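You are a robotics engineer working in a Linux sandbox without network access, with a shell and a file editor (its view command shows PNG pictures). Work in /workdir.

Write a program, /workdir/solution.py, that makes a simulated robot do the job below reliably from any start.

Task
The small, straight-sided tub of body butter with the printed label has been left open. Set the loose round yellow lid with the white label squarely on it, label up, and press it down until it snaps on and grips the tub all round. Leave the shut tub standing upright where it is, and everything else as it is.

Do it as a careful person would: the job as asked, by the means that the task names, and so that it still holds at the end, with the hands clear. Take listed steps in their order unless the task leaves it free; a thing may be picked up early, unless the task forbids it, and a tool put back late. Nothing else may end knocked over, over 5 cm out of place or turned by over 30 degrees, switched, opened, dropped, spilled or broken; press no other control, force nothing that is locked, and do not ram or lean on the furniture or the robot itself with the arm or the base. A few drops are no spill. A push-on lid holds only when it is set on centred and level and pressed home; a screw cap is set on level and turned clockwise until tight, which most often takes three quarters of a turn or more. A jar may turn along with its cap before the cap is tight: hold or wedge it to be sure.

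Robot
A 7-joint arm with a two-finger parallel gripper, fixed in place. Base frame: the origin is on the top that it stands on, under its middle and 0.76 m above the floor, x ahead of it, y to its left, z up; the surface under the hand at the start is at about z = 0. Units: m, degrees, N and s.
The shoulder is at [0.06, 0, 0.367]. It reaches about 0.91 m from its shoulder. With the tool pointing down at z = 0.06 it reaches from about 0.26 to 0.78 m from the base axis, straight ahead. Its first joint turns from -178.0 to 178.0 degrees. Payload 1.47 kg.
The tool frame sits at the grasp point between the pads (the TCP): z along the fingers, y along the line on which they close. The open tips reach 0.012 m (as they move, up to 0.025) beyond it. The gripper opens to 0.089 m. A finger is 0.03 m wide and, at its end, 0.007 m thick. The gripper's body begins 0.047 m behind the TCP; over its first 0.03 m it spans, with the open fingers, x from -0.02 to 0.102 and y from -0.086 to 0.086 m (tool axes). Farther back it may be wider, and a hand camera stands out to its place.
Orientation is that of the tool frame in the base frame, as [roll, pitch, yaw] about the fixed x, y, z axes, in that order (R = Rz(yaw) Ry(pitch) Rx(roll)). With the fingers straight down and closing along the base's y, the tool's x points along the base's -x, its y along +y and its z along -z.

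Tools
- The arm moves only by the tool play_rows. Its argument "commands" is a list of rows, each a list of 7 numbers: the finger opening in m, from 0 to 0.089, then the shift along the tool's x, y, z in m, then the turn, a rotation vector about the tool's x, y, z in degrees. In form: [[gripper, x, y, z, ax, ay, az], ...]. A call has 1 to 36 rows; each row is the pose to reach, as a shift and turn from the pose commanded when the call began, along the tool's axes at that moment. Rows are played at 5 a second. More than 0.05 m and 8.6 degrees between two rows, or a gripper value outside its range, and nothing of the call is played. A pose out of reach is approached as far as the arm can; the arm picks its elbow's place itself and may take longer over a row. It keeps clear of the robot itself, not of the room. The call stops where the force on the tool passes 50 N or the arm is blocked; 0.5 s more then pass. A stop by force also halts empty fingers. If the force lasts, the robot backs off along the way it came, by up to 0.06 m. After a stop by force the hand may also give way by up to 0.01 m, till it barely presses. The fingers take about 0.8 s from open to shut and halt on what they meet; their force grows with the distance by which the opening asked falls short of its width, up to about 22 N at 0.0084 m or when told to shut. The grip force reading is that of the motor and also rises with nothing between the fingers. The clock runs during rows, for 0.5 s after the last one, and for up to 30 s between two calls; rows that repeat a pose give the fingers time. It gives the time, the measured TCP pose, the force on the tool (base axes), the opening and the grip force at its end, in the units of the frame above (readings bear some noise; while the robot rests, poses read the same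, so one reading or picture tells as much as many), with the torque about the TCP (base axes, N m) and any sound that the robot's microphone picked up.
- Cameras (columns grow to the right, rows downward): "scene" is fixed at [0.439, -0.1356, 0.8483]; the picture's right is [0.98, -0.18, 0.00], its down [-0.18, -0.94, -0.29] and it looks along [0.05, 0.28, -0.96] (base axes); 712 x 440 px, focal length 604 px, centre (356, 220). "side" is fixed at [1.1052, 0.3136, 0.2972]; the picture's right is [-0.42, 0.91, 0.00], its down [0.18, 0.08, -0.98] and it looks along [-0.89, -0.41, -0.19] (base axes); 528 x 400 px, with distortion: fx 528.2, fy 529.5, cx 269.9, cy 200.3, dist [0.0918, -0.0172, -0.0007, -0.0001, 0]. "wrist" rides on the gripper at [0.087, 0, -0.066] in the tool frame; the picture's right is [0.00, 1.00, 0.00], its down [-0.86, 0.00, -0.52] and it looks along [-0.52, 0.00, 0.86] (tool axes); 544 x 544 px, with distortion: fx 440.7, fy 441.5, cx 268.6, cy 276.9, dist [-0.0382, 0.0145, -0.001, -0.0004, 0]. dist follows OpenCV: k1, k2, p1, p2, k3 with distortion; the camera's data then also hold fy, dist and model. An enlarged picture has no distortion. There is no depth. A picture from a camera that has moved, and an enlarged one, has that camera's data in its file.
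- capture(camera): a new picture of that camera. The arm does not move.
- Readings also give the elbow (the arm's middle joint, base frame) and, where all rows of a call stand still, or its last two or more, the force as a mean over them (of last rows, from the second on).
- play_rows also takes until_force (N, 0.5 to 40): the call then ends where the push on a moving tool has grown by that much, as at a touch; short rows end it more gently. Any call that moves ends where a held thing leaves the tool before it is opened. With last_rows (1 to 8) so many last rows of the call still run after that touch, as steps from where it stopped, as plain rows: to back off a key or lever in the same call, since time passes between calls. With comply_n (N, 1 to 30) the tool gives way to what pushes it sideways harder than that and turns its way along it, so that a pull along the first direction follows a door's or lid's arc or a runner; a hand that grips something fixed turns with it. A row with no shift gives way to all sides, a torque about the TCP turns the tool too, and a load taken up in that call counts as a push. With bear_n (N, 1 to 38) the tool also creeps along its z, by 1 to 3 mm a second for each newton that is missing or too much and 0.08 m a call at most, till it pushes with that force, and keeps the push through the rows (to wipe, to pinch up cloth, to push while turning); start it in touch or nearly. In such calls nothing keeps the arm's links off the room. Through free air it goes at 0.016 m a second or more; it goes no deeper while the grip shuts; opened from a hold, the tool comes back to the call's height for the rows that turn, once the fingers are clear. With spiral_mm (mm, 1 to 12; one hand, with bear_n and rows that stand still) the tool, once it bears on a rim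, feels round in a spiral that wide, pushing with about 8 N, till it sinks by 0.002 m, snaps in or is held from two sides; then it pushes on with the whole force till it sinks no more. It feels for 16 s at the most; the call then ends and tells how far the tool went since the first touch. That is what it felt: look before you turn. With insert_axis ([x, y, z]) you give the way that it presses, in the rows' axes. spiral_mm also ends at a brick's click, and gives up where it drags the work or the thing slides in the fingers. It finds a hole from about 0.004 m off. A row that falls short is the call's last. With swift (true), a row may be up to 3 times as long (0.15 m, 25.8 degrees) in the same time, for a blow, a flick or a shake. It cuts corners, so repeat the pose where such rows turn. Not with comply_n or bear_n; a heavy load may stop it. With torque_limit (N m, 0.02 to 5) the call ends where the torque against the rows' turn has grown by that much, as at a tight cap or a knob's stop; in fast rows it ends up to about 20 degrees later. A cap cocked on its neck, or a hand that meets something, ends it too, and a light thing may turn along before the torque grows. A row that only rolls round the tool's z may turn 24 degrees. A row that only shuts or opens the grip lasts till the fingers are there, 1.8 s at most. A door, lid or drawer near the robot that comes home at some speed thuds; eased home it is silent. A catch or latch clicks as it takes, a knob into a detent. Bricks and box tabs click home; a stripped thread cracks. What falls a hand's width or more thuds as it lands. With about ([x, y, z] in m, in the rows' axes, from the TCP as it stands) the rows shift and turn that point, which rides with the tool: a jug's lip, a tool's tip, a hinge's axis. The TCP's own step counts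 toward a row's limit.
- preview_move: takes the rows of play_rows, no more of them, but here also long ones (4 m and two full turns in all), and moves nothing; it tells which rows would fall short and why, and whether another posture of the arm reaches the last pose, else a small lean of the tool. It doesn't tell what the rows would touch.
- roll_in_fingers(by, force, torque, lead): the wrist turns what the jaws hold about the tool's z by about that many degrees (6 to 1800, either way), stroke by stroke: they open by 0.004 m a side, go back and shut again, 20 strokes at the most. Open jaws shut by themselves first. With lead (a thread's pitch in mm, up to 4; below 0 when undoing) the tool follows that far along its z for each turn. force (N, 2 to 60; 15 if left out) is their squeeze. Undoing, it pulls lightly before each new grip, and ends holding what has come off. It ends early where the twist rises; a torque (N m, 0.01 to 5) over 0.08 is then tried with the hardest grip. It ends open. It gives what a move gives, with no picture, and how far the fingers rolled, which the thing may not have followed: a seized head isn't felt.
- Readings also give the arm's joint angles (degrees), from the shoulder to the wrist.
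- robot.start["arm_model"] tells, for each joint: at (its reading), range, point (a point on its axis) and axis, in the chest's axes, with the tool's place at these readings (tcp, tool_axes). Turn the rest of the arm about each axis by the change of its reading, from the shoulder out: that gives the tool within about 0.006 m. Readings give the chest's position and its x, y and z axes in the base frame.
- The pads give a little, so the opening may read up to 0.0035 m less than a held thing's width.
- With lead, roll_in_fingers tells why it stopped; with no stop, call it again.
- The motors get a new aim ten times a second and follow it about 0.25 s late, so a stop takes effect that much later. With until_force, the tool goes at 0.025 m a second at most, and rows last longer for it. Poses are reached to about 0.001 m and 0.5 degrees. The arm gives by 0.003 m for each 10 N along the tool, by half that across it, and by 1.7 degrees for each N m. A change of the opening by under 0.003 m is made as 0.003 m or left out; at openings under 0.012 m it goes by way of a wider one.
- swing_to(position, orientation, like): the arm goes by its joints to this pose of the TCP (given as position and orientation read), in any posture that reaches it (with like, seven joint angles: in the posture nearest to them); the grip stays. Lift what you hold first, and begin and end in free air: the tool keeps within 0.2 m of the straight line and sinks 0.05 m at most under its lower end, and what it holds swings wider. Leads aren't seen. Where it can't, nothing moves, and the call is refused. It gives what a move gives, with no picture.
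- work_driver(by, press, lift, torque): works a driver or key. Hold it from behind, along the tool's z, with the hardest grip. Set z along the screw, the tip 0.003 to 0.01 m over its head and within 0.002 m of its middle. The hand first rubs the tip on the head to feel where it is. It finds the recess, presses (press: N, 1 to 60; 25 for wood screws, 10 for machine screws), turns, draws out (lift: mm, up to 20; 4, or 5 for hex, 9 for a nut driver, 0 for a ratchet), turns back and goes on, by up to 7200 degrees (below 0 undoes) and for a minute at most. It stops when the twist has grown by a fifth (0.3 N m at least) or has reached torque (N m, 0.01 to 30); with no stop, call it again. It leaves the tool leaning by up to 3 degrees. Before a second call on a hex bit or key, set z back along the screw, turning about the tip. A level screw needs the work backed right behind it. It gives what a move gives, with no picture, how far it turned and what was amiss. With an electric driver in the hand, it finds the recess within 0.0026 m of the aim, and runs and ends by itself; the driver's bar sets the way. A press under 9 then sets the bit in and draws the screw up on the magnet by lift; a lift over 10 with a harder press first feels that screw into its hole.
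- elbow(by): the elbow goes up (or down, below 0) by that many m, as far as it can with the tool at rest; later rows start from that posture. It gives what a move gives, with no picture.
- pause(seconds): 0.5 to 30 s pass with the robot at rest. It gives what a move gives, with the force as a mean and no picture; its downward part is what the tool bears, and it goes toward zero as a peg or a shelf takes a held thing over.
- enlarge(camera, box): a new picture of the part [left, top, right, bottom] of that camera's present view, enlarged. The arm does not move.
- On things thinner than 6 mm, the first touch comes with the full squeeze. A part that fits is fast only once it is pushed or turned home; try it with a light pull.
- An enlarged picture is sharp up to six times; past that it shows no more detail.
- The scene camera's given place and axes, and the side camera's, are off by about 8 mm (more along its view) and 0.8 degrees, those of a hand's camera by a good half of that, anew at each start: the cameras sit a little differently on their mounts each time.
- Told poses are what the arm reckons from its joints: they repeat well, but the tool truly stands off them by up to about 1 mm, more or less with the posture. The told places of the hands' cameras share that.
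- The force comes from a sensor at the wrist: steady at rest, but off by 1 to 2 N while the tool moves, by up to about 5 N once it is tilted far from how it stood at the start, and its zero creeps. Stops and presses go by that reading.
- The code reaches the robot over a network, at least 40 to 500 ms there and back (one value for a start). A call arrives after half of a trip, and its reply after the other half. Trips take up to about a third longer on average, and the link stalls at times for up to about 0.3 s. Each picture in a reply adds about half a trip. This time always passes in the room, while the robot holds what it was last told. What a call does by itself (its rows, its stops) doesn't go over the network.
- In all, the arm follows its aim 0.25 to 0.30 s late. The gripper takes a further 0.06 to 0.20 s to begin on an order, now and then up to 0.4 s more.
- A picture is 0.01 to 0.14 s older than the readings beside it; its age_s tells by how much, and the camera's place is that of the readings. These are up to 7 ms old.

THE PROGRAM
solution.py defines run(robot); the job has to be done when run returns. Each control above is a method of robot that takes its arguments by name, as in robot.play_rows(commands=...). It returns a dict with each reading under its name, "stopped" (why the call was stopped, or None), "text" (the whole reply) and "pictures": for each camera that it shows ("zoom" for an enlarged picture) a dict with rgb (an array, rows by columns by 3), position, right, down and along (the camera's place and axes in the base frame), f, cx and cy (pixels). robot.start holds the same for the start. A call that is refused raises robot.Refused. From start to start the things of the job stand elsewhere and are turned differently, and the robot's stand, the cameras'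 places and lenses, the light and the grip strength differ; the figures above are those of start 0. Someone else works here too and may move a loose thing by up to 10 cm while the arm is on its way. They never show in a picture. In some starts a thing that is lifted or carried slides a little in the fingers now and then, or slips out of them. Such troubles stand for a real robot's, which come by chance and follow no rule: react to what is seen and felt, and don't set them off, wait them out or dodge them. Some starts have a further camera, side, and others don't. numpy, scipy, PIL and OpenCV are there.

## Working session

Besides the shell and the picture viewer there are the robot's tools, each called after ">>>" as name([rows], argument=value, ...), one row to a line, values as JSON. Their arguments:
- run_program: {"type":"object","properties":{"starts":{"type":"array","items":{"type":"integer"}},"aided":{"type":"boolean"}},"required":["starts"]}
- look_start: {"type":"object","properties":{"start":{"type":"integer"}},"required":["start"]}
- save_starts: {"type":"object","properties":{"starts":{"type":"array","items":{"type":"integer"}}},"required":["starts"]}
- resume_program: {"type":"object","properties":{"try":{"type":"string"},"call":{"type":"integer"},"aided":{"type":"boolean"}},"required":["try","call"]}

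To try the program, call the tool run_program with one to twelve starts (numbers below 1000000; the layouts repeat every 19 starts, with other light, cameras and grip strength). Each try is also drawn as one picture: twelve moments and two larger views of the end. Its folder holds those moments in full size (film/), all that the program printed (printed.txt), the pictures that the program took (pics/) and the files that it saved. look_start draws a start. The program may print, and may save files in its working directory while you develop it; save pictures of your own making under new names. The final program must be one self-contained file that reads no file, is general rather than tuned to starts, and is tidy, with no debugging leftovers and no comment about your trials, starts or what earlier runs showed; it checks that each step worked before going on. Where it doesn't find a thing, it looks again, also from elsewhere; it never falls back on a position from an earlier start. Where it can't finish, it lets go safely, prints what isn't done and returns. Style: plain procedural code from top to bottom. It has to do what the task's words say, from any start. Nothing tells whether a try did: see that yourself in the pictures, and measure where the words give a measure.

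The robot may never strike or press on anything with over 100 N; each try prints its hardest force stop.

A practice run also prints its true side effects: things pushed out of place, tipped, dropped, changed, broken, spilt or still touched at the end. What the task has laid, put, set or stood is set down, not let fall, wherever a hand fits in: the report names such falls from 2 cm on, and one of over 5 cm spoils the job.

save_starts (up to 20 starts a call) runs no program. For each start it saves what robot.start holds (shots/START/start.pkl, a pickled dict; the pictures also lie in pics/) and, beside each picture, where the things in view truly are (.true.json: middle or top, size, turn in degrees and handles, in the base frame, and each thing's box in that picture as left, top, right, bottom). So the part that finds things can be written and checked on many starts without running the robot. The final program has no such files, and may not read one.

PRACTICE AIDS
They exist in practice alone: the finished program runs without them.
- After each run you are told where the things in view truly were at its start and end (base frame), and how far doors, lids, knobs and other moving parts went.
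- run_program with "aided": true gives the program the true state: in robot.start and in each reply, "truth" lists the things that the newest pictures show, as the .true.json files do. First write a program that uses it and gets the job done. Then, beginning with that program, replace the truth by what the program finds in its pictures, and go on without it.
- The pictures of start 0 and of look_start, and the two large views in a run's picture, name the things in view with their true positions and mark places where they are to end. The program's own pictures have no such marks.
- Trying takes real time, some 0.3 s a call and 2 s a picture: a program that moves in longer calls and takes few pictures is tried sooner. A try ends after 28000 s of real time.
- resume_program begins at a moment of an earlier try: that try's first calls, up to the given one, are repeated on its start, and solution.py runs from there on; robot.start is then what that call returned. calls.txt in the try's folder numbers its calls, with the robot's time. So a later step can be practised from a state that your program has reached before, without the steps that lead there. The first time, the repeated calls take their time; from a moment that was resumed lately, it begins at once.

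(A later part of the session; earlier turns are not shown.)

>>> run_program(starts=[200,201,202,203,204,205,206,207,208,209])

```text
start 200: the program ran to its end; ended at 99 s after 62 calls; force stops 0; side effects: none; picture: runs/026_start200/film.png
truly, at the start (base frame, m): body butter middle [0.451, 0.083, 0.025], turned 113.0 degrees; lid middle [0.55, 0.02, 0.005], turned 0.0 degrees
truly, at the end (base frame, m): body butter middle [0.449, 0.083, 0.025], turned 113.0 degrees; lid middle [0.449, 0.083, 0.048], turned 9.0 degrees; highlighter middle [0.3, 0.256, 0.008], turned 172.0 degrees; highlighter middle [0.274, 0.25, 0.008], turned 177.0 degrees; highlighter middle [0.248, 0.244, 0.008], turned -178.0 degrees; yellow highlighter cap middle [0.307, 0.301, 0.007], turned 172.0 degrees; pink highlighter cap middle [0.277, 0.296, 0.007], turned 177.0 degrees; green highlighter cap middle [0.247, 0.29, 0.007], turned -178.0 degrees; sponge middle [0.13, 0.17, 0.013]; white earphone case lid middle [0.325, 0.4, 0.021], turned to -0.0 degrees (shut 0.0, open 115.0); white earphone case middle [0.325, 0.4, 0.007], turned 25.0 degrees; crusted cream lip oil cap middle [0.765, 0.309, 0.008], turned 171.0 degrees; crusted white lip tint cap middle [0.784, 0.311, 0.006], turned 172.0 degrees; crusted cream lip oil middle [0.769, 0.333, 0.008], turned 171.0 degrees; long red black-cap lip gloss cap middle [0.808, 0.315, 0.008], turned 173.0 degrees
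truly, parts that move: white earphone case lid turns from 0 (shut) to 115 (open) degrees: -0 at the start, -0 to -0 on the way, -0 at the end
At a light pull the lid bears 1.8 N.
Done: the lid is snapped onto the tub.

start 201: the program ran to its end; ended at 108 s after 62 calls; force stops 0; side effects: none; picture: runs/026_start201/film.png
truly, at the start (base frame, m): body butter middle [0.384, 0.111, 0.025], turned -37.0 degrees; lid middle [0.5, 0.02, 0.005], turned 0.0 degrees
truly, at the end (base frame, m): body butter middle [0.382, 0.11, 0.025], turned -37.0 degrees; lid middle [0.382, 0.11, 0.048], turned 15.0 degrees; highlighter middle [0.25, 0.256, 0.008], turned 172.0 degrees; highlighter middle [0.224, 0.25, 0.008], turned 177.0 degrees; highlighter middle [0.198, 0.244, 0.008], turned -178.0 degrees; yellow highlighter cap middle [0.257, 0.301, 0.007], turned 172.0 degrees; pink highlighter cap middle [0.227, 0.296, 0.007], turned 177.0 degrees; green highlighter cap middle [0.197, 0.29, 0.007], turned -178.0 degrees; white earphone case lid middle [0.275, 0.4, 0.021], turned to -0.0 degrees (shut 0.0, open 115.0); sponge middle [0.08, 0.17, 0.013]; white earphone case middle [0.275, 0.4, 0.007], turned 25.0 degrees; crusted cream lip oil cap middle [0.715, 0.309, 0.008], turned 171.0 degrees; yellow duck figure middle [0.267, 0.488, 0.028], turned 30.0 degrees; crusted white lip tint cap middle [0.734, 0.311, 0.006], turned 172.0 degrees; crusted cream lip oil middle [0.719, 0.333, 0.008], turned 171.0 degrees; long red black-cap lip gloss cap middle [0.758, 0.315, 0.008], turned 173.0 degrees
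truly, parts that move: white earphone case lid turns from 0 (shut) to 115 (open) degrees: -0 at the start, -0 to -0 on the way, -0 at the end
At a light pull the lid bears 1.7 N.
Done: the lid is snapped onto the tub.

start 202: the program ran to its end; ended at 111 s after 62 calls; force stops 0; side effects: none; picture: runs/026_start202/film.png
truly, at the start (base frame, m): body butter middle [0.638, 0.329, 0.025], turned 150.0 degrees; lid middle [0.6, 0.02, 0.005], turned 0.0 degrees
truly, at the end (base frame, m): body butter middle [0.639, 0.329, 0.025], turned 150.0 degrees; lid middle [0.639, 0.329, 0.048], turned 28.0 degrees; crusted cream lip oil cap middle [0.815, 0.309, 0.008], turned 171.0 degrees; crusted cream lip oil middle [0.819, 0.333, 0.008], turned 171.0 degrees; crusted white lip tint cap middle [0.834, 0.311, 0.006], turned 172.0 degrees; long red black-cap lip gloss cap middle [0.858, 0.315, 0.008], turned 173.0 degrees; short pink black-cap lip gloss cap middle [0.872, 0.298, 0.008], turned 173.0 degrees; short pink black-cap lip gloss middle [0.875, 0.322, 0.008], turned 173.0 degrees; pink-cap lip gloss middle [0.892, 0.312, 0.007], turned 176.0 degrees; pink-cap lip gloss cap middle [0.89, 0.284, 0.007], turned 176.0 degrees; white earphone case lid middle [0.375, 0.4, 0.021], turned to -0.0 degrees (shut 0.0, open 115.0); panda figure middle [0.463, 0.539, 0.039], turned 0.0 degrees; frosted-cap lip tint middle [0.91, 0.327, 0.009], turned 176.0 degrees; frosted-cap lip tint cap middle [0.908, 0.303, 0.009], turned 176.0 degrees; white earphone case middle [0.375, 0.4, 0.007], turned 25.0 degrees; yellow highlighter cap middle [0.357, 0.301, 0.007], turned 172.0 degrees
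truly, parts that move: white earphone case lid turns from 0 (shut) to 115 (open) degrees: -0 at the start, -0 to -0 on the way, -0 at the end
At a light pull the lid bears 1.7 N.
Done: the lid is snapped onto the tub.

start 203: the program ran to its end; ended at 120 s after 62 calls; force stops 0; side effects: none; picture: runs/026_start203/film.png
truly, at the start (base frame, m): body butter middle [0.496, 0.262, 0.025], turned -177.0 degrees; lid middle [0.6, 0.02, 0.005], turned 0.0 degrees
truly, at the end (base frame, m): body butter middle [0.495, 0.262, 0.025], turned -177.0 degrees; lid middle [0.495, 0.262, 0.048], turned 22.0 degrees; yellow highlighter cap middle [0.357, 0.301, 0.007], turned 172.0 degrees; highlighter middle [0.35, 0.256, 0.008], turned 172.0 degrees; white earphone case lid middle [0.375, 0.4, 0.021], turned to -0.0 degrees (shut 0.0, open 115.0); pink highlighter cap middle [0.327, 0.296, 0.007], turned 177.0 degrees; highlighter middle [0.324, 0.25, 0.008], turned 177.0 degrees; white earphone case middle [0.375, 0.4, 0.007], turned 25.0 degrees; highlighter middle [0.298, 0.244, 0.008], turned -178.0 degrees; green highlighter cap middle [0.297, 0.29, 0.007], turned -178.0 degrees; yellow duck figure middle [0.367, 0.488, 0.028], turned 30.0 degrees; panda figure middle [0.463, 0.539, 0.039], turned 0.0 degrees; lilac pill case lid middle [0.372, 0.548, 0.062], turned to -0.0 degrees (shut 0.0, open 115.0); lilac pill case middle [0.372, 0.548, 0.049], turned 6.0 degrees; pink keepsake box lid middle [0.377, 0.548, 0.038], turned to -0.0 degrees (shut 0.0, open 115.0); glue bottle middle [0.293, 0.538, 0.125], turned 20.0 degrees
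truly, parts that move: white earphone case lid turns from 0 (shut) to 115 (open) degrees: -0 at the start, -0 to -0 on the way, -0 at the end; lilac pill case lid turns from 0 (shut) to 115 (open) degrees: -0 at the start, -0 to -0 on the way, -0 at the end; pink keepsake box lid turns from 0 (shut) to 115 (open) degrees: -0 at the start, -0 to -0 on the way, -0 at the end
At a light pull the lid bears 1.8 N.
Done: the lid is snapped onto the tub.

start 204: the program ran to its end; ended at 115 s after 62 calls; force stops 0; side effects: none; picture: runs/026_start204/film.png
truly, at the start (base frame, m): body butter middle [0.557, 0.335, 0.025], turned -28.0 degrees; lid middle [0.55, 0.02, 0.005], turned 0.0 degrees; highlighter middle [0.3, 0.256, 0.008], turned 172.0 degrees; highlighter middle [0.274, 0.25, 0.008], turned 177.0 degrees; highlighter middle [0.248, 0.244, 0.008], turned -178.0 degrees; yellow highlighter cap middle [0.307, 0.301, 0.007], turned 172.0 degrees; pink highlighter cap middle [0.277, 0.296, 0.007], turned 177.0 degrees; green highlighter cap middle [0.247, 0.29, 0.007], turned -178.0 degrees; white earphone case lid middle [0.325, 0.4, 0.021], turned to -0.0 degrees (shut 0.0, open 115.0); white earphone case middle [0.325, 0.4, 0.007], turned 25.0 degrees; sponge middle [0.13, 0.17, 0.013]
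truly, at the end (base frame, m): body butter middle [0.556, 0.334, 0.025], turned -28.0 degrees; lid middle [0.556, 0.334, 0.048], turned 31.0 degrees; crusted cream lip oil cap middle [0.765, 0.309, 0.008], turned 171.0 degrees; crusted cream lip oil middle [0.769, 0.333, 0.008], turned 171.0 degrees; crusted white lip tint cap middle [0.784, 0.311, 0.006], turned 172.0 degrees; white earphone case lid middle [0.325, 0.4, 0.021], turned to -0.0 degrees (shut 0.0, open 115.0); crusted white lip tint middle [0.788, 0.337, 0.006], turned 172.0 degrees; white earphone case middle [0.325, 0.4, 0.007], turned 25.0 degrees; panda figure middle [0.413, 0.539, 0.039], turned 0.0 degrees; long red black-cap lip gloss cap middle [0.808, 0.315, 0.008], turned 173.0 degrees; yellow highlighter cap middle [0.307, 0.301, 0.007], turned 172.0 degrees; long red black-cap lip gloss middle [0.811, 0.34, 0.008], turned 173.0 degrees; short pink black-cap lip gloss cap middle [0.822, 0.298, 0.008], turned 173.0 degrees; short pink black-cap lip gloss middle [0.825, 0.322, 0.008], turned 173.0 degrees; highlighter middle [0.3, 0.256, 0.008], turned 172.0 degrees; yellow duck figure middle [0.317, 0.488, 0.028], turned 30.0 degrees
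truly, parts that move: white earphone case lid turns from 0 (shut) to 115 (open) degrees: -0 at the start, -0 to -0 on the way, -0 at the end
At a light pull the lid bears 1.9 N.
Done: the lid is snapped onto the tub.

start 205: the program ran to its end; ended at 127 s after 64 calls; force stops 0; side effects: none; picture: runs/026_start205/film.png
truly, at the start (base frame, m): body butter middle [0.396, 0.042, 0.025], turned -122.0 degrees; lid middle [0.233, 0.163, 0.005], turned 135.0 degrees
truly, at the end (base frame, m): body butter middle [0.392, 0.043, 0.025], turned -123.0 degrees; lid middle [0.392, 0.043, 0.048], turned 100.0 degrees; highlighter middle [0.243, -0.181, 0.008], turned -53.0 degrees; highlighter middle [0.266, -0.195, 0.008], turned -48.0 degrees; highlighter middle [0.288, -0.21, 0.008], turned -43.0 degrees; sponge middle [0.424, -0.24, 0.013]; yellow highlighter cap middle [0.207, -0.208, 0.007], turned -53.0 degrees; pink highlighter cap middle [0.231, -0.226, 0.007], turned -48.0 degrees; green highlighter cap middle [0.257, -0.243, 0.007], turned -43.0 degrees; white earphone case lid middle [0.124, -0.265, 0.021], turned to -0.0 degrees (shut 0.0, open 115.0)
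truly, parts that move: white earphone case lid turns from 0 (shut) to 115 (open) degrees: -0 at the start, -0 to -0 on the way, -0 at the end
At a light pull the lid bears 1.8 N.
Done: the lid is snapped onto the tub.

start 206: the program ran to its end; ended at 102 s after 62 calls; force stops 0; side effects: none; picture: runs/026_start206/film.png
truly, at the start (base frame, m): body butter middle [0.674, 0.148, 0.025], turned -58.0 degrees; glue bottle cap middle [0.293, 0.488, 0.164], turned 20.0 degrees; glue bottle middle [0.293, 0.488, 0.125], turned 20.0 degrees; white earphone case lid middle [0.375, 0.35, 0.021], turned to -0.0 degrees (shut 0.0, open 115.0); lilac pill case lid middle [0.372, 0.498, 0.062], turned to -0.0 degrees (shut 0.0, open 115.0); cream pot lid middle [0.293, 0.488, 0.075], turned 0.0 degrees; yellow duck figure middle [0.367, 0.438, 0.028], turned 30.0 degrees; white earphone case middle [0.375, 0.35, 0.007], turned 25.0 degrees; lilac pill case middle [0.372, 0.498, 0.049], turned 6.0 degrees; pink keepsake box lid middle [0.377, 0.498, 0.038], turned to -0.0 degrees (shut 0.0, open 115.0); cream-collared pot middle [0.293, 0.488, 0.038], turned 0.0 degrees; yellow highlighter cap middle [0.357, 0.251, 0.007], turned 172.0 degrees; pink highlighter cap middle [0.327, 0.246, 0.007], turned 177.0 degrees; pink keepsake box middle [0.377, 0.498, 0.014], turned 0.0 degrees; black felt pen cap middle [0.181, 0.49, 0.114], turned 0.0 degrees; panda figure middle [0.463, 0.489, 0.039], turned 0.0 degrees
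truly, at the end (base frame, m): body butter middle [0.675, 0.147, 0.025], turned -57.0 degrees; lid middle [0.675, 0.147, 0.048], turned 17.0 degrees; crusted cream lip oil cap middle [0.815, 0.259, 0.008], turned 171.0 degrees; highlighter middle [0.35, 0.206, 0.008], turned 172.0 degrees; yellow highlighter cap middle [0.357, 0.251, 0.007], turned 172.0 degrees; highlighter middle [0.324, 0.2, 0.008], turned 177.0 degrees; white earphone case lid middle [0.375, 0.35, 0.021], turned to -0.0 degrees (shut 0.0, open 115.0); pink highlighter cap middle [0.327, 0.246, 0.007], turned 177.0 degrees; white earphone case middle [0.375, 0.35, 0.007], turned 25.0 degrees; highlighter middle [0.298, 0.194, 0.008], turned -178.0 degrees; green highlighter cap middle [0.297, 0.24, 0.007], turned -178.0 degrees; panda figure middle [0.463, 0.489, 0.039], turned 0.0 degrees; yellow duck figure middle [0.367, 0.438, 0.028], turned 30.0 degrees
truly, parts that move: white earphone case lid turns from 0 (shut) to 115 (open) degrees: -0 at the start, -0 to -0 on the way, -0 at the end; lilac pill case lid turns from 0 (shut) to 115 (open) degrees: -0 at the start, -0 to -0 on the way, -0 at the end; pink keepsake box lid turns from 0 (shut) to 115 (open) degrees: -0 at the start, -0 to -0 on the way, -0 at the end
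At a light pull the lid bears 1.6 N.
Done: the lid is snapped onto the tub.

start 207: the program ran to its end; ended at 111 s after 62 calls; force stops 0; side effects: none; picture: runs/026_start207/film.png
truly, at the start (base frame, m): body butter middle [0.309, 0.096, 0.025], turned -98.0 degrees; yellow highlighter cap middle [0.307, 0.301, 0.007], turned 172.0 degrees; white earphone case lid middle [0.325, 0.4, 0.021], turned to -0.0 degrees (shut 0.0, open 115.0); highlighter middle [0.3, 0.256, 0.008], turned 172.0 degrees; pink highlighter cap middle [0.277, 0.296, 0.007], turned 177.0 degrees; white earphone case middle [0.325, 0.4, 0.007], turned 25.0 degrees; highlighter middle [0.274, 0.25, 0.008], turned 177.0 degrees; green highlighter cap middle [0.247, 0.29, 0.007], turned -178.0 degrees; highlighter middle [0.248, 0.244, 0.008], turned -178.0 degrees; lid middle [0.55, 0.02, 0.005], turned 0.0 degrees; crusted cream lip oil cap middle [0.765, 0.309, 0.008], turned 171.0 degrees; small white dish middle [0.13, 0.297, 0.015], turned 0.0 degrees; crusted cream lip oil middle [0.769, 0.333, 0.008], turned 171.0 degrees; crusted white lip tint cap middle [0.784, 0.311, 0.006], turned 172.0 degrees; sponge middle [0.13, 0.17, 0.013]; crusted white lip tint middle [0.788, 0.337, 0.006], turned 172.0 degrees
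truly, at the end (base frame, m): body butter middle [0.308, 0.095, 0.025], turned -98.0 degrees; lid middle [0.308, 0.095, 0.048], turned 18.0 degrees; highlighter middle [0.3, 0.256, 0.008], turned 172.0 degrees; highlighter middle [0.274, 0.25, 0.008], turned 177.0 degrees; highlighter middle [0.248, 0.244, 0.008], turned -178.0 degrees; yellow highlighter cap middle [0.307, 0.301, 0.007], turned 172.0 degrees; pink highlighter cap middle [0.277, 0.296, 0.007], turned 177.0 degrees; green highlighter cap middle [0.247, 0.29, 0.007], turned -178.0 degrees; sponge middle [0.13, 0.17, 0.013]; white earphone case lid middle [0.325, 0.4, 0.021], turned to -0.0 degrees (shut 0.0, open 115.0); white earphone case middle [0.325, 0.4, 0.007], turned 25.0 degrees; small white dish middle [0.13, 0.297, 0.015], turned 0.0 degrees
truly, parts that move: white earphone case lid turns from 0 (shut) to 115 (open) degrees: -0 at the start, -0 to -0 on the way, -0 at the end
At a light pull the lid bears 1.9 N.
Done: the lid is snapped onto the tub.

start 208: the program ran to its end; ended at 108 s after 62 calls; force stops 0; side effects: none; picture: runs/026_start208/film.png
truly, at the start (base frame, m): body butter middle [0.309, 0.104, 0.025], turned 1.0 degrees; highlighter middle [0.3, 0.256, 0.008], turned 172.0 degrees; highlighter middle [0.274, 0.25, 0.008], turned 177.0 degrees; highlighter middle [0.248, 0.244, 0.008], turned -178.0 degrees; yellow highlighter cap middle [0.307, 0.301, 0.007], turned 172.0 degrees; pink highlighter cap middle [0.277, 0.296, 0.007], turned 177.0 degrees; lid middle [0.55, 0.02, 0.005], turned 0.0 degrees; green highlighter cap middle [0.247, 0.29, 0.007], turned -178.0 degrees; white earphone case lid middle [0.325, 0.4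, 0.021], turned to -0.0 degrees (shut 0.0, open 115.0); white earphone case middle [0.325, 0.4, 0.007], turned 25.0 degrees; sponge middle [0.13, 0.17, 0.013]
truly, at the end (base frame, m): body butter middle [0.307, 0.102, 0.025], turned 1.0 degrees; lid middle [0.307, 0.102, 0.048], turned 21.0 degrees; highlighter middle [0.3, 0.256, 0.008], turned 172.0 degrees; highlighter middle [0.274, 0.25, 0.008], turned 177.0 degrees; highlighter middle [0.248, 0.244, 0.008], turned -178.0 degrees; yellow highlighter cap middle [0.307, 0.301, 0.007], turned 172.0 degrees; pink highlighter cap middle [0.277, 0.296, 0.007], turned 177.0 degrees; green highlighter cap middle [0.247, 0.29, 0.007], turned -178.0 degrees; sponge middle [0.13, 0.17, 0.013]; white earphone case lid middle [0.325, 0.4, 0.021], turned to -0.0 degrees (shut 0.0, open 115.0); white earphone case middle [0.325, 0.4, 0.007], turned 25.0 degrees; small white dish middle [0.1, 0.33, 0.015], turned 0.0 degrees; yellow duck figure middle [0.317, 0.488, 0.028], turned 30.0 degrees; glue bottle middle [0.243, 0.538, 0.125], turned 20.0 degrees; lilac pill case lid middle [0.322, 0.548, 0.062], turned to -0.0 degrees (shut 0.0, open 115.0); cream pot lid middle [0.243, 0.538, 0.075], turned 0.0 degrees
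truly, parts that move: white earphone case lid turns from 0 (shut) to 115 (open) degrees: -0 at the start, -0 to -0 on the way, -0 at the end; lilac pill case lid turns from 0 (shut) to 115 (open) degrees: -0 at the start, -0 to -0 on the way, -0 at the end
At a light pull the lid bears 1.7 N.
Done: the lid is snapped onto the tub.

start 209: the program ran to its end; ended at 131 s after 74 calls; force stops 0; side effects: none; picture: runs/026_start209/film.png
truly, at the start (base frame, m): body butter middle [0.632, 0.113, 0.025], turned -90.0 degrees; lid middle [0.55, -0.03, 0.005], turned 0.0 degrees; highlighter middle [0.3, 0.206, 0.008], turned 172.0 degrees; highlighter middle [0.274, 0.2, 0.008], turned 177.0 degrees; highlighter middle [0.248, 0.194, 0.008], turned -178.0 degrees; yellow highlighter cap middle [0.307, 0.251, 0.007], turned 172.0 degrees; pink highlighter cap middle [0.277, 0.246, 0.007], turned 177.0 degrees
truly, at the end (base frame, m): body butter middle [0.632, 0.113, 0.025], turned -90.0 degrees; lid middle [0.632, 0.113, 0.048], turned 135.0 degrees; crusted cream lip oil cap middle [0.765, 0.259, 0.008], turned 171.0 degrees; crusted white lip tint cap middle [0.784, 0.261, 0.006], turned 172.0 degrees; long red black-cap lip gloss cap middle [0.808, 0.265, 0.008], turned 173.0 degrees; crusted cream lip oil middle [0.769, 0.283, 0.008], turned 171.0 degrees; short pink black-cap lip gloss cap middle [0.822, 0.248, 0.008], turned 173.0 degrees; pink-cap lip gloss cap middle [0.84, 0.234, 0.007], turned 176.0 degrees; crusted white lip tint middle [0.788, 0.287, 0.006], turned 172.0 degrees; frosted-cap lip tint cap middle [0.858, 0.253, 0.009], turned 176.0 degrees; short pink black-cap lip gloss middle [0.825, 0.272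, 0.008], turned 173.0 degrees; long red black-cap lip gloss middle [0.811, 0.29, 0.008], turned 173.0 degrees; pink-cap lip gloss middle [0.842, 0.262, 0.007], turned 176.0 degrees; frosted-cap lip tint middle [0.86, 0.277, 0.009], turned 176.0 degrees; black lipstick middle [0.915, 0.168, 0.01], turned -76.0 degrees; flower-cap lip gloss cap middle [0.927, 0.2, 0.007], turned 106.0 degrees
At a light pull the lid bears 1.8 N.
Done: the lid is snapped onto the tub.
```

View /workdir/runs/026_start209/film.png

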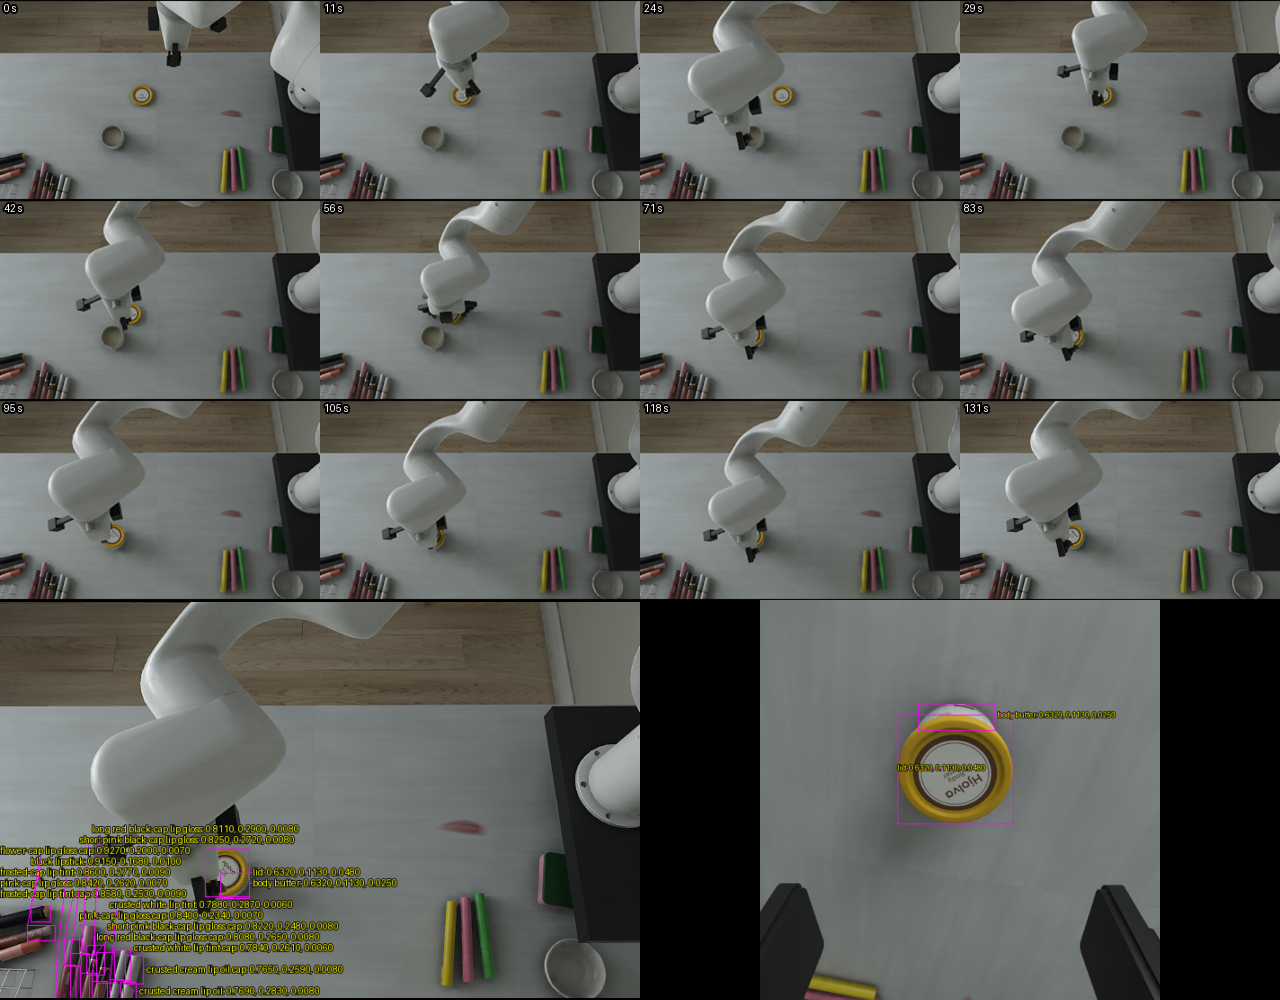

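```bash
cd /workdir && ls runs/026_start209; cut -c1-200 runs/026_start209/calls.txt | sed -n 18,50p; for d in runs/026_*; do echo $d $(grep -c -i 'snap\|click' $d/calls.txt) $(grep -c -i 'left the tool' $d/calls.txt); done
```

```text
calls.txt
film
film.png
pics
printed.txt
solution.py
18 26.7 s capture
19 28.6 s play_rows
20 28.7 s capture
21 32.9 s play_rows
22 36.0 s play_rows
23 36.2 s capture
24 37.8 s play_rows
25 40.1 s play_rows
26 41.6 s play_rows
27 43.1 s play_rows
28 44.9 s play_rows
29 45.0 s capture
30 45.3 s capture
31 48.9 s play_rows
32 49.1 s capture
33 53.4 s play_rows
34 56.5 s play_rows
35 56.6 s capture
36 58.2 s play_rows
37 60.6 s play_rows
38 64.3 s play_rows
39 64.5 s capture
40 66.9 s play_rows
41 71.2 s play_rows
42 73.5 s play_rows
43 73.7 s capture
44 76.4 s play_rows
45 80.1 s play_rows
46 82.9 s play_rows
47 87.0 s play_rows
48 87.2 s capture
49 88.8 s play_rows
50 90.6 s play_rows
runs/026_start200 0 0
runs/026_start201 0 0
runs/026_start202 0 0
runs/026_start203 0 0
runs/026_start204 0 0
runs/026_start205 0 0
runs/026_start206 0 0
runs/026_start207 0 0
runs/026_start208 0 0
runs/026_start209 0 0
```

>>> run_program(starts=[210,211,212,213,214,215,216,217,218])

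```text
start 210: the program ran to its end; ended at 107 s after 62 calls; force stops 0; side effects: none; picture: runs/027_start210/film.png
truly, at the start (base frame, m): body butter middle [0.613, 0.069, 0.025], turned -148.0 degrees; highlighter middle [0.3, 0.206, 0.008], turned 172.0 degrees; highlighter middle [0.274, 0.2, 0.008], turned 177.0 degrees; yellow highlighter cap middle [0.307, 0.251, 0.007], turned 172.0 degrees; highlighter middle [0.248, 0.194, 0.008], turned -178.0 degrees; pink highlighter cap middle [0.277, 0.246, 0.007], turned 177.0 degrees; green highlighter cap middle [0.247, 0.24, 0.007], turned -178.0 degrees; white earphone case lid middle [0.325, 0.35, 0.021], turned to -0.0 degrees (shut 0.0, open 115.0); lid middle [0.55, -0.03, 0.005], turned 0.0 degrees; white earphone case middle [0.325, 0.35, 0.007], turned 25.0 degrees; sponge middle [0.13, 0.12, 0.013]; yellow duck figure middle [0.317, 0.438, 0.028], turned 30.0 degrees; glue bottle cap middle [0.243, 0.488, 0.164], turned 20.0 degrees; glue bottle middle [0.243, 0.488, 0.125], turned 20.0 degrees; lilac pill case lid middle [0.322, 0.498, 0.062], turned to -0.0 degrees (shut 0.0, open 115.0); panda figure middle [0.413, 0.489, 0.039], turned 0.0 degrees
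truly, at the end (base frame, m): body butter middle [0.612, 0.069, 0.025], turned -148.0 degrees; lid middle [0.612, 0.069, 0.048], turned -4.0 degrees; crusted cream lip oil cap middle [0.765, 0.259, 0.008], turned 171.0 degrees; crusted cream lip oil middle [0.769, 0.283, 0.008], turned 171.0 degrees; highlighter middle [0.3, 0.206, 0.008], turned 172.0 degrees; yellow highlighter cap middle [0.307, 0.251, 0.007], turned 172.0 degrees; highlighter middle [0.274, 0.2, 0.008], turned 177.0 degrees; pink highlighter cap middle [0.277, 0.246, 0.007], turned 177.0 degrees; highlighter middle [0.248, 0.194, 0.008], turned -178.0 degrees; white earphone case lid middle [0.325, 0.35, 0.021], turned to -0.0 degrees (shut 0.0, open 115.0); white earphone case middle [0.325, 0.35, 0.007], turned 25.0 degrees; green highlighter cap middle [0.247, 0.24, 0.007], turned -178.0 degrees
truly, parts that move: white earphone case lid turns from 0 (shut) to 115 (open) degrees: -0 at the start, -0 to -0 on the way, -0 at the end; lilac pill case lid turns from 0 (shut) to 115 (open) degrees: -0 at the start, -0 to -0 on the way, -0 at the end
At a light pull the lid bears 1.7 N.
Done: the lid is snapped onto the tub.

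start 211: the program ran to its end; ended at 124 s after 62 calls; force stops 0; side effects: none; picture: runs/027_start211/film.png
truly, at the start (base frame, m): body butter middle [0.612, 0.077, 0.025], turned 112.0 degrees; lid middle [0.55, -0.03, 0.005], turned 0.0 degrees
truly, at the end (base frame, m): body butter middle [0.612, 0.077, 0.025], turned 112.0 degrees; lid middle [0.612, 0.077, 0.048], turned 11.0 degrees; crusted cream lip oil cap middle [0.765, 0.259, 0.008], turned 171.0 degrees; crusted white lip tint cap middle [0.784, 0.261, 0.006], turned 172.0 degrees; long red black-cap lip gloss cap middle [0.808, 0.265, 0.008], turned 173.0 degrees; short pink black-cap lip gloss cap middle [0.822, 0.248, 0.008], turned 173.0 degrees; pink-cap lip gloss cap middle [0.84, 0.234, 0.007], turned 176.0 degrees; crusted cream lip oil middle [0.769, 0.283, 0.008], turned 171.0 degrees; crusted white lip tint middle [0.788, 0.287, 0.006], turned 172.0 degrees; frosted-cap lip tint cap middle [0.858, 0.253, 0.009], turned 176.0 degrees; short pink black-cap lip gloss middle [0.825, 0.272, 0.008], turned 173.0 degrees; long red black-cap lip gloss middle [0.811, 0.29, 0.008], turned 173.0 degrees; pink-cap lip gloss middle [0.842, 0.262, 0.007], turned 176.0 degrees; flower-cap lip gloss cap middle [0.927, 0.2, 0.007], turned 106.0 degrees; frosted-cap lip tint middle [0.86, 0.277, 0.009], turned 176.0 degrees; highlighter middle [0.3, 0.206, 0.008], turned 172.0 degrees
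At a light pull the lid bears 1.9 N.
Done: the lid is snapped onto the tub.

start 212: the program ran to its end; ended at 102 s after 62 calls; force stops 0; side effects: none; picture: runs/027_start212/film.png
truly, at the start (base frame, m): body butter middle [0.469, 0.278, 0.025], turned 43.0 degrees; highlighter middle [0.3, 0.256, 0.008], turned 172.0 degrees; highlighter middle [0.274, 0.25, 0.008], turned 177.0 degrees; yellow highlighter cap middle [0.307, 0.301, 0.007], turned 172.0 degrees; highlighter middle [0.248, 0.244, 0.008], turned -178.0 degrees; lid middle [0.55, 0.02, 0.005], turned 0.0 degrees; pink highlighter cap middle [0.277, 0.296, 0.007], turned 177.0 degrees; green highlighter cap middle [0.247, 0.29, 0.007], turned -178.0 degrees; white earphone case lid middle [0.325, 0.4, 0.021], turned to -0.0 degrees (shut 0.0, open 115.0); white earphone case middle [0.325, 0.4, 0.007], turned 25.0 degrees; sponge middle [0.13, 0.17, 0.013]; small white dish middle [0.177, 0.33, 0.015], turned 0.0 degrees; yellow duck figure middle [0.317, 0.488, 0.028], turned 30.0 degrees; glue bottle cap middle [0.243, 0.538, 0.164], turned 20.0 degrees; crusted cream lip oil cap middle [0.765, 0.309, 0.008], turned 171.0 degrees; lilac pill case lid middle [0.322, 0.548, 0.062], turned to -0.0 degrees (shut 0.0, open 115.0)
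truly, at the end (base frame, m): body butter middle [0.469, 0.278, 0.025], turned 44.0 degrees; lid middle [0.469, 0.278, 0.048], turned 23.0 degrees; yellow highlighter cap middle [0.307, 0.301, 0.007], turned 172.0 degrees; highlighter middle [0.3, 0.256, 0.008], turned 172.0 degrees; white earphone case lid middle [0.325, 0.4, 0.021], turned to -0.0 degrees (shut 0.0, open 115.0); white earphone case middle [0.325, 0.4, 0.007], turned 25.0 degrees; pink highlighter cap middle [0.277, 0.296, 0.007], turned 177.0 degrees; highlighter middle [0.274, 0.25, 0.008], turned 177.0 degrees; green highlighter cap middle [0.247, 0.29, 0.007], turned -178.0 degrees; highlighter middle [0.248, 0.244, 0.008], turned -178.0 degrees; yellow duck figure middle [0.317, 0.488, 0.028], turned 30.0 degrees; panda figure middle [0.413, 0.539, 0.039], turned 0.0 degrees; lilac pill case lid middle [0.322, 0.548, 0.062], turned to -0.0 degrees (shut 0.0, open 115.0); lilac pill case middle [0.322, 0.548, 0.049], turned 6.0 degrees; pink keepsake box lid middle [0.327, 0.548, 0.038], turned to -0.0 degrees (shut 0.0, open 115.0); small white dish middle [0.177, 0.33, 0.015], turned 0.0 degrees
truly, parts that move: white earphone case lid turns from 0 (shut) to 115 (open) degrees: -0 at the start, -0 to -0 on the way, -0 at the end; lilac pill case lid turns from 0 (shut) to 115 (open) degrees: -0 at the start, -0 to -0 on the way, -0 at the end; pink keepsake box lid turns from 0 (shut) to 115 (open) degrees: -0 at the start, -0 to -0 on the way, -0 at the end
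At a light pull the lid bears 1.2 N.
Done: the lid is snapped onto the tub.

start 213: the program ran to its end; ended at 101 s after 62 calls; force stops 0; side effects: none; picture: runs/027_start213/film.png
truly, at the start (base frame, m): body butter middle [0.428, 0.126, 0.025], turned 68.0 degrees; lid middle [0.55, 0.02, 0.005], turned 0.0 degrees
truly, at the end (base frame, m): body butter middle [0.427, 0.125, 0.025], turned 68.0 degrees; lid middle [0.427, 0.125, 0.048], turned 12.0 degrees; highlighter middle [0.3, 0.256, 0.008], turned 172.0 degrees; highlighter middle [0.274, 0.25, 0.008], turned 177.0 degrees; highlighter middle [0.248, 0.244, 0.008], turned -178.0 degrees; yellow highlighter cap middle [0.307, 0.301, 0.007], turned 172.0 degrees; pink highlighter cap middle [0.277, 0.296, 0.007], turned 177.0 degrees; green highlighter cap middle [0.247, 0.29, 0.007], turned -178.0 degrees; white earphone case lid middle [0.325, 0.4, 0.021], turned to -0.0 degrees (shut 0.0, open 115.0); white earphone case middle [0.325, 0.4, 0.007], turned 25.0 degrees; sponge middle [0.13, 0.17, 0.013]; yellow duck figure middle [0.317, 0.488, 0.028], turned 30.0 degrees; crusted cream lip oil cap middle [0.765, 0.309, 0.008], turned 171.0 degrees; crusted white lip tint cap middle [0.784, 0.311, 0.006], turned 172.0 degrees; crusted cream lip oil middle [0.769, 0.333, 0.008], turned 171.0 degrees; panda figure middle [0.413, 0.539, 0.039], turned 0.0 degrees
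truly, parts that move: white earphone case lid turns from 0 (shut) to 115 (open) degrees: -0 at the start, -0 to -0 on the way, -0 at the end
At a light pull the lid bears 1.6 N.
Done: the lid is snapped onto the tub.

start 214: the program ran to its end; ended at 101 s after 62 calls; force stops 0; side effects: none; picture: runs/027_start214/film.png
truly, at the start (base frame, m): body butter middle [0.569, 0.156, 0.025], turned -166.0 degrees; highlighter middle [0.25, 0.256, 0.008], turned 172.0 degrees; yellow highlighter cap middle [0.257, 0.301, 0.007], turned 172.0 degrees; highlighter middle [0.224, 0.25, 0.008], turned 177.0 degrees; pink highlighter cap middle [0.227, 0.296, 0.007], turned 177.0 degrees; highlighter middle [0.198, 0.244, 0.008], turned -178.0 degrees; green highlighter cap middle [0.197, 0.29, 0.007], turned -178.0 degrees; white earphone case lid middle [0.275, 0.4, 0.021], turned to -0.0 degrees (shut 0.0, open 115.0); glue bottle cap middle [0.193, 0.538, 0.164], turned 20.0 degrees; white earphone case middle [0.275, 0.4, 0.007], turned 25.0 degrees; small white dish middle [0.121, 0.33, 0.015], turned 0.0 degrees; glue bottle middle [0.193, 0.538, 0.125], turned 20.0 degrees; yellow duck figure middle [0.267, 0.488, 0.028], turned 30.0 degrees; sponge middle [0.08, 0.17, 0.013]; lilac pill case lid middle [0.272, 0.548, 0.062], turned to -0.0 degrees (shut 0.0, open 115.0); cream pot lid middle [0.193, 0.538, 0.075], turned 0.0 degrees
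truly, at the end (base frame, m): body butter middle [0.569, 0.155, 0.025], turned -166.0 degrees; lid middle [0.569, 0.155, 0.048], turned 14.0 degrees; crusted cream lip oil cap middle [0.715, 0.309, 0.008], turned 171.0 degrees; crusted white lip tint cap middle [0.734, 0.311, 0.006], turned 172.0 degrees; crusted cream lip oil middle [0.719, 0.333, 0.008], turned 171.0 degrees; crusted white lip tint middle [0.738, 0.337, 0.006], turned 172.0 degrees; highlighter middle [0.25, 0.256, 0.008], turned 172.0 degrees; yellow highlighter cap middle [0.257, 0.301, 0.007], turned 172.0 degrees; highlighter middle [0.224, 0.25, 0.008], turned 177.0 degrees; pink highlighter cap middle [0.227, 0.296, 0.007], turned 177.0 degrees; white earphone case lid middle [0.275, 0.4, 0.021], turned to -0.0 degrees (shut 0.0, open 115.0); highlighter middle [0.198, 0.244, 0.008], turned -178.0 degrees; white earphone case middle [0.275, 0.4, 0.007], turned 25.0 degrees; green highlighter cap middle [0.197, 0.29, 0.007], turned -178.0 degrees
truly, parts that move: white earphone case lid turns from 0 (shut) to 115 (open) degrees: -0 at the start, -0 to -0 on the way, -0 at the end; lilac pill case lid turns from 0 (shut) to 115 (open) degrees: -0 at the start, -0 to -0 on the way, -0 at the end
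At a light pull the lid bears 1.7 N.
Done: the lid is snapped onto the tub.

start 215: the program ran to its end; ended at 115 s after 62 calls; force stops 0; side effects: none; picture: runs/027_start215/film.png
truly, at the start (base frame, m): body butter middle [0.59, 0.264, 0.025], turned 145.0 degrees; glue bottle cap middle [0.243, 0.488, 0.164], turned 20.0 degrees; glue bottle middle [0.243, 0.488, 0.125], turned 20.0 degrees; black felt pen cap middle [0.131, 0.49, 0.114], turned 0.0 degrees; red felt pen cap middle [0.131, 0.501, 0.114], turned 0.0 degrees; green felt pen cap middle [0.131, 0.512, 0.114], turned 0.0 degrees; cream pot lid middle [0.243, 0.488, 0.075], turned 0.0 degrees; felt pen middle [0.16, 0.49, 0.065], turned 0.0 degrees; felt pen middle [0.16, 0.501, 0.065], turned 0.0 degrees; lilac pill case lid middle [0.322, 0.498, 0.062], turned to -0.0 degrees (shut 0.0, open 115.0); blue-collared pen pot middle [0.168, 0.488, 0.048], turned 0.0 degrees; felt pen middle [0.16, 0.512, 0.065], turned 0.0 degrees; cream-collared pot middle [0.243, 0.488, 0.038], turned 0.0 degrees; lid middle [0.01, 0.47, 0.128], turned 15.0 degrees; white earphone case lid middle [0.325, 0.35, 0.021], turned to -0.0 degrees (shut 0.0, open 115.0); lilac pill case middle [0.322, 0.498, 0.049], turned 6.0 degrees
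truly, at the end (base frame, m): body butter middle [0.591, 0.265, 0.025], turned 145.0 degrees; lid middle [0.591, 0.265, 0.048], turned 36.0 degrees; crusted cream lip oil middle [0.769, 0.283, 0.008], turned 171.0 degrees; white earphone case lid middle [0.325, 0.35, 0.021], turned to -0.0 degrees (shut 0.0, open 115.0); panda figure middle [0.413, 0.489, 0.039], turned 0.0 degrees; white earphone case middle [0.325, 0.35, 0.007], turned 25.0 degrees; yellow highlighter cap middle [0.307, 0.251, 0.007], turned 172.0 degrees; highlighter middle [0.3, 0.206, 0.008], turned 172.0 degrees; pink highlighter cap middle [0.277, 0.246, 0.007], turned 177.0 degrees; yellow duck figure middle [0.317, 0.438, 0.028], turned 30.0 degrees; highlighter middle [0.274, 0.2, 0.008], turned 177.0 degrees; lilac pill case lid middle [0.322, 0.498, 0.062], turned to -0.0 degrees (shut 0.0, open 115.0); pink keepsake box lid middle [0.327, 0.498, 0.038], turned to -0.0 degrees (shut 0.0, open 115.0); lilac pill case middle [0.322, 0.498, 0.049], turned 6.0 degrees; green highlighter cap middle [0.247, 0.24, 0.007], turned -178.0 degrees; highlighter middle [0.248, 0.194, 0.008], turned -178.0 degrees
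truly, parts that move: lilac pill case lid turns from 0 (shut) to 115 (open) degrees: -0 at the start, -0 to -0 on the way, -0 at the end; white earphone case lid turns from 0 (shut) to 115 (open) degrees: -0 at the start, -0 to -0 on the way, -0 at the end; pink keepsake box lid turns from 0 (shut) to 115 (open) degrees: -0 at the start, -0 to -0 on the way, -0 at the end
At a light pull the lid bears 1.8 N.
Done: the lid is snapped onto the tub.

start 216: the program ran to its end; ended at 107 s after 62 calls; force stops 0; side effects: none; picture: runs/027_start216/film.png
truly, at the start (base frame, m): body butter middle [0.291, 0.074, 0.025], turned -58.0 degrees; lid middle [0.233, 0.233, 0.005], turned 135.0 degrees
truly, at the end (base frame, m): body butter middle [0.289, 0.075, 0.025], turned -59.0 degrees; lid middle [0.289, 0.075, 0.048], turned 54.0 degrees; highlighter middle [0.243, -0.11, 0.008], turned -53.0 degrees; highlighter middle [0.266, -0.125, 0.008], turned -48.0 degrees; highlighter middle [0.288, -0.139, 0.008], turned -43.0 degrees; sponge middle [0.424, -0.17, 0.013]; yellow highlighter cap middle [0.207, -0.137, 0.007], turned -53.0 degrees; pink highlighter cap middle [0.231, -0.155, 0.007], turned -48.0 degrees; green highlighter cap middle [0.257, -0.172, 0.007], turned -43.0 degrees; white earphone case lid middle [0.124, -0.194, 0.021], turned to -0.0 degrees (shut 0.0, open 115.0); white earphone case middle [0.124, -0.194, 0.007], turned 160.0 degrees
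truly, parts that move: white earphone case lid turns from 0 (shut) to 115 (open) degrees: -0 at the start, -0 to -0 on the way, -0 at the end
At a light pull the lid bears 1.5 N.
Done: the lid is snapped onto the tub.

start 217: the program ran to its end; ended at 120 s after 62 calls; force stops 0; side effects: none; picture: runs/027_start217/film.png
truly, at the start (base frame, m): body butter middle [0.457, 0.115, 0.025], turned 44.0 degrees; lid middle [0.5, 0.02, 0.005], turned 0.0 degrees; highlighter middle [0.25, 0.256, 0.008], turned 172.0 degrees; highlighter middle [0.224, 0.25, 0.008], turned 177.0 degrees; yellow highlighter cap middle [0.257, 0.301, 0.007], turned 172.0 degrees; highlighter middle [0.198, 0.244, 0.008], turned -178.0 degrees; pink highlighter cap middle [0.227, 0.296, 0.007], turned 177.0 degrees
truly, at the end (base frame, m): body butter middle [0.456, 0.114, 0.025], turned 44.0 degrees; lid middle [0.456, 0.114, 0.048], turned 44.0 degrees; highlighter middle [0.25, 0.256, 0.008], turned 172.0 degrees; highlighter middle [0.224, 0.25, 0.008], turned 177.0 degrees; yellow highlighter cap middle [0.257, 0.301, 0.007], turned 172.0 degrees; highlighter middle [0.198, 0.244, 0.008], turned -178.0 degrees; pink highlighter cap middle [0.227, 0.296, 0.007], turned 177.0 degrees; green highlighter cap middle [0.197, 0.29, 0.007], turned -178.0 degrees; crusted cream lip oil cap middle [0.715, 0.309, 0.008], turned 171.0 degrees; crusted white lip tint cap middle [0.734, 0.311, 0.006], turned 172.0 degrees; white earphone case lid middle [0.275, 0.4, 0.021], turned to -0.0 degrees (shut 0.0, open 115.0); white earphone case middle [0.275, 0.4, 0.007], turned 25.0 degrees; crusted cream lip oil middle [0.719, 0.333, 0.008], turned 171.0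 degrees; long red black-cap lip gloss cap middle [0.758, 0.315, 0.008], turned 173.0 degrees; short pink black-cap lip gloss cap middle [0.772, 0.298, 0.008], turned 173.0 degrees; pink-cap lip gloss cap middle [0.79, 0.284, 0.007], turned 176.0 degrees
truly, parts that move: white earphone case lid turns from 0 (shut) to 115 (open) degrees: -0 at the start, -0 to -0 on the way, -0 at the end
At a light pull the lid bears 1.8 N.
Done: the lid is snapped onto the tub.

start 218: the program ran to its end; ended at 115 s after 64 calls; force stops 0; side effects: none; picture: runs/027_start218/film.png
truly, at the start (base frame, m): body butter middle [0.31, 0.071, 0.025], turned 98.0 degrees; lid middle [0.233, 0.233, 0.005], turned 135.0 degrees
truly, at the end (base frame, m): body butter middle [0.307, 0.071, 0.025], turned 97.0 degrees; lid middle [0.307, 0.071, 0.048], turned 68.0 degrees; highlighter middle [0.243, -0.11, 0.008], turned -53.0 degrees; highlighter middle [0.266, -0.125, 0.008], turned -48.0 degrees; highlighter middle [0.288, -0.139, 0.008], turned -43.0 degrees; yellow highlighter cap middle [0.207, -0.137, 0.007], turned -53.0 degrees; pink highlighter cap middle [0.231, -0.155, 0.007], turned -48.0 degrees; green highlighter cap middle [0.257, -0.172, 0.007], turned -43.0 degrees; white earphone case lid middle [0.124, -0.194, 0.021], turned to -0.0 degrees (shut 0.0, open 115.0); white earphone case middle [0.124, -0.194, 0.007], turned 160.0 degrees
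truly, parts that move: white earphone case lid turns from 0 (shut) to 115 (open) degrees: -0 at the start, -0 to -0 on the way, -0 at the end
At a light pull the lid bears 1.8 N.
Done: the lid is snapped onto the tub.
```

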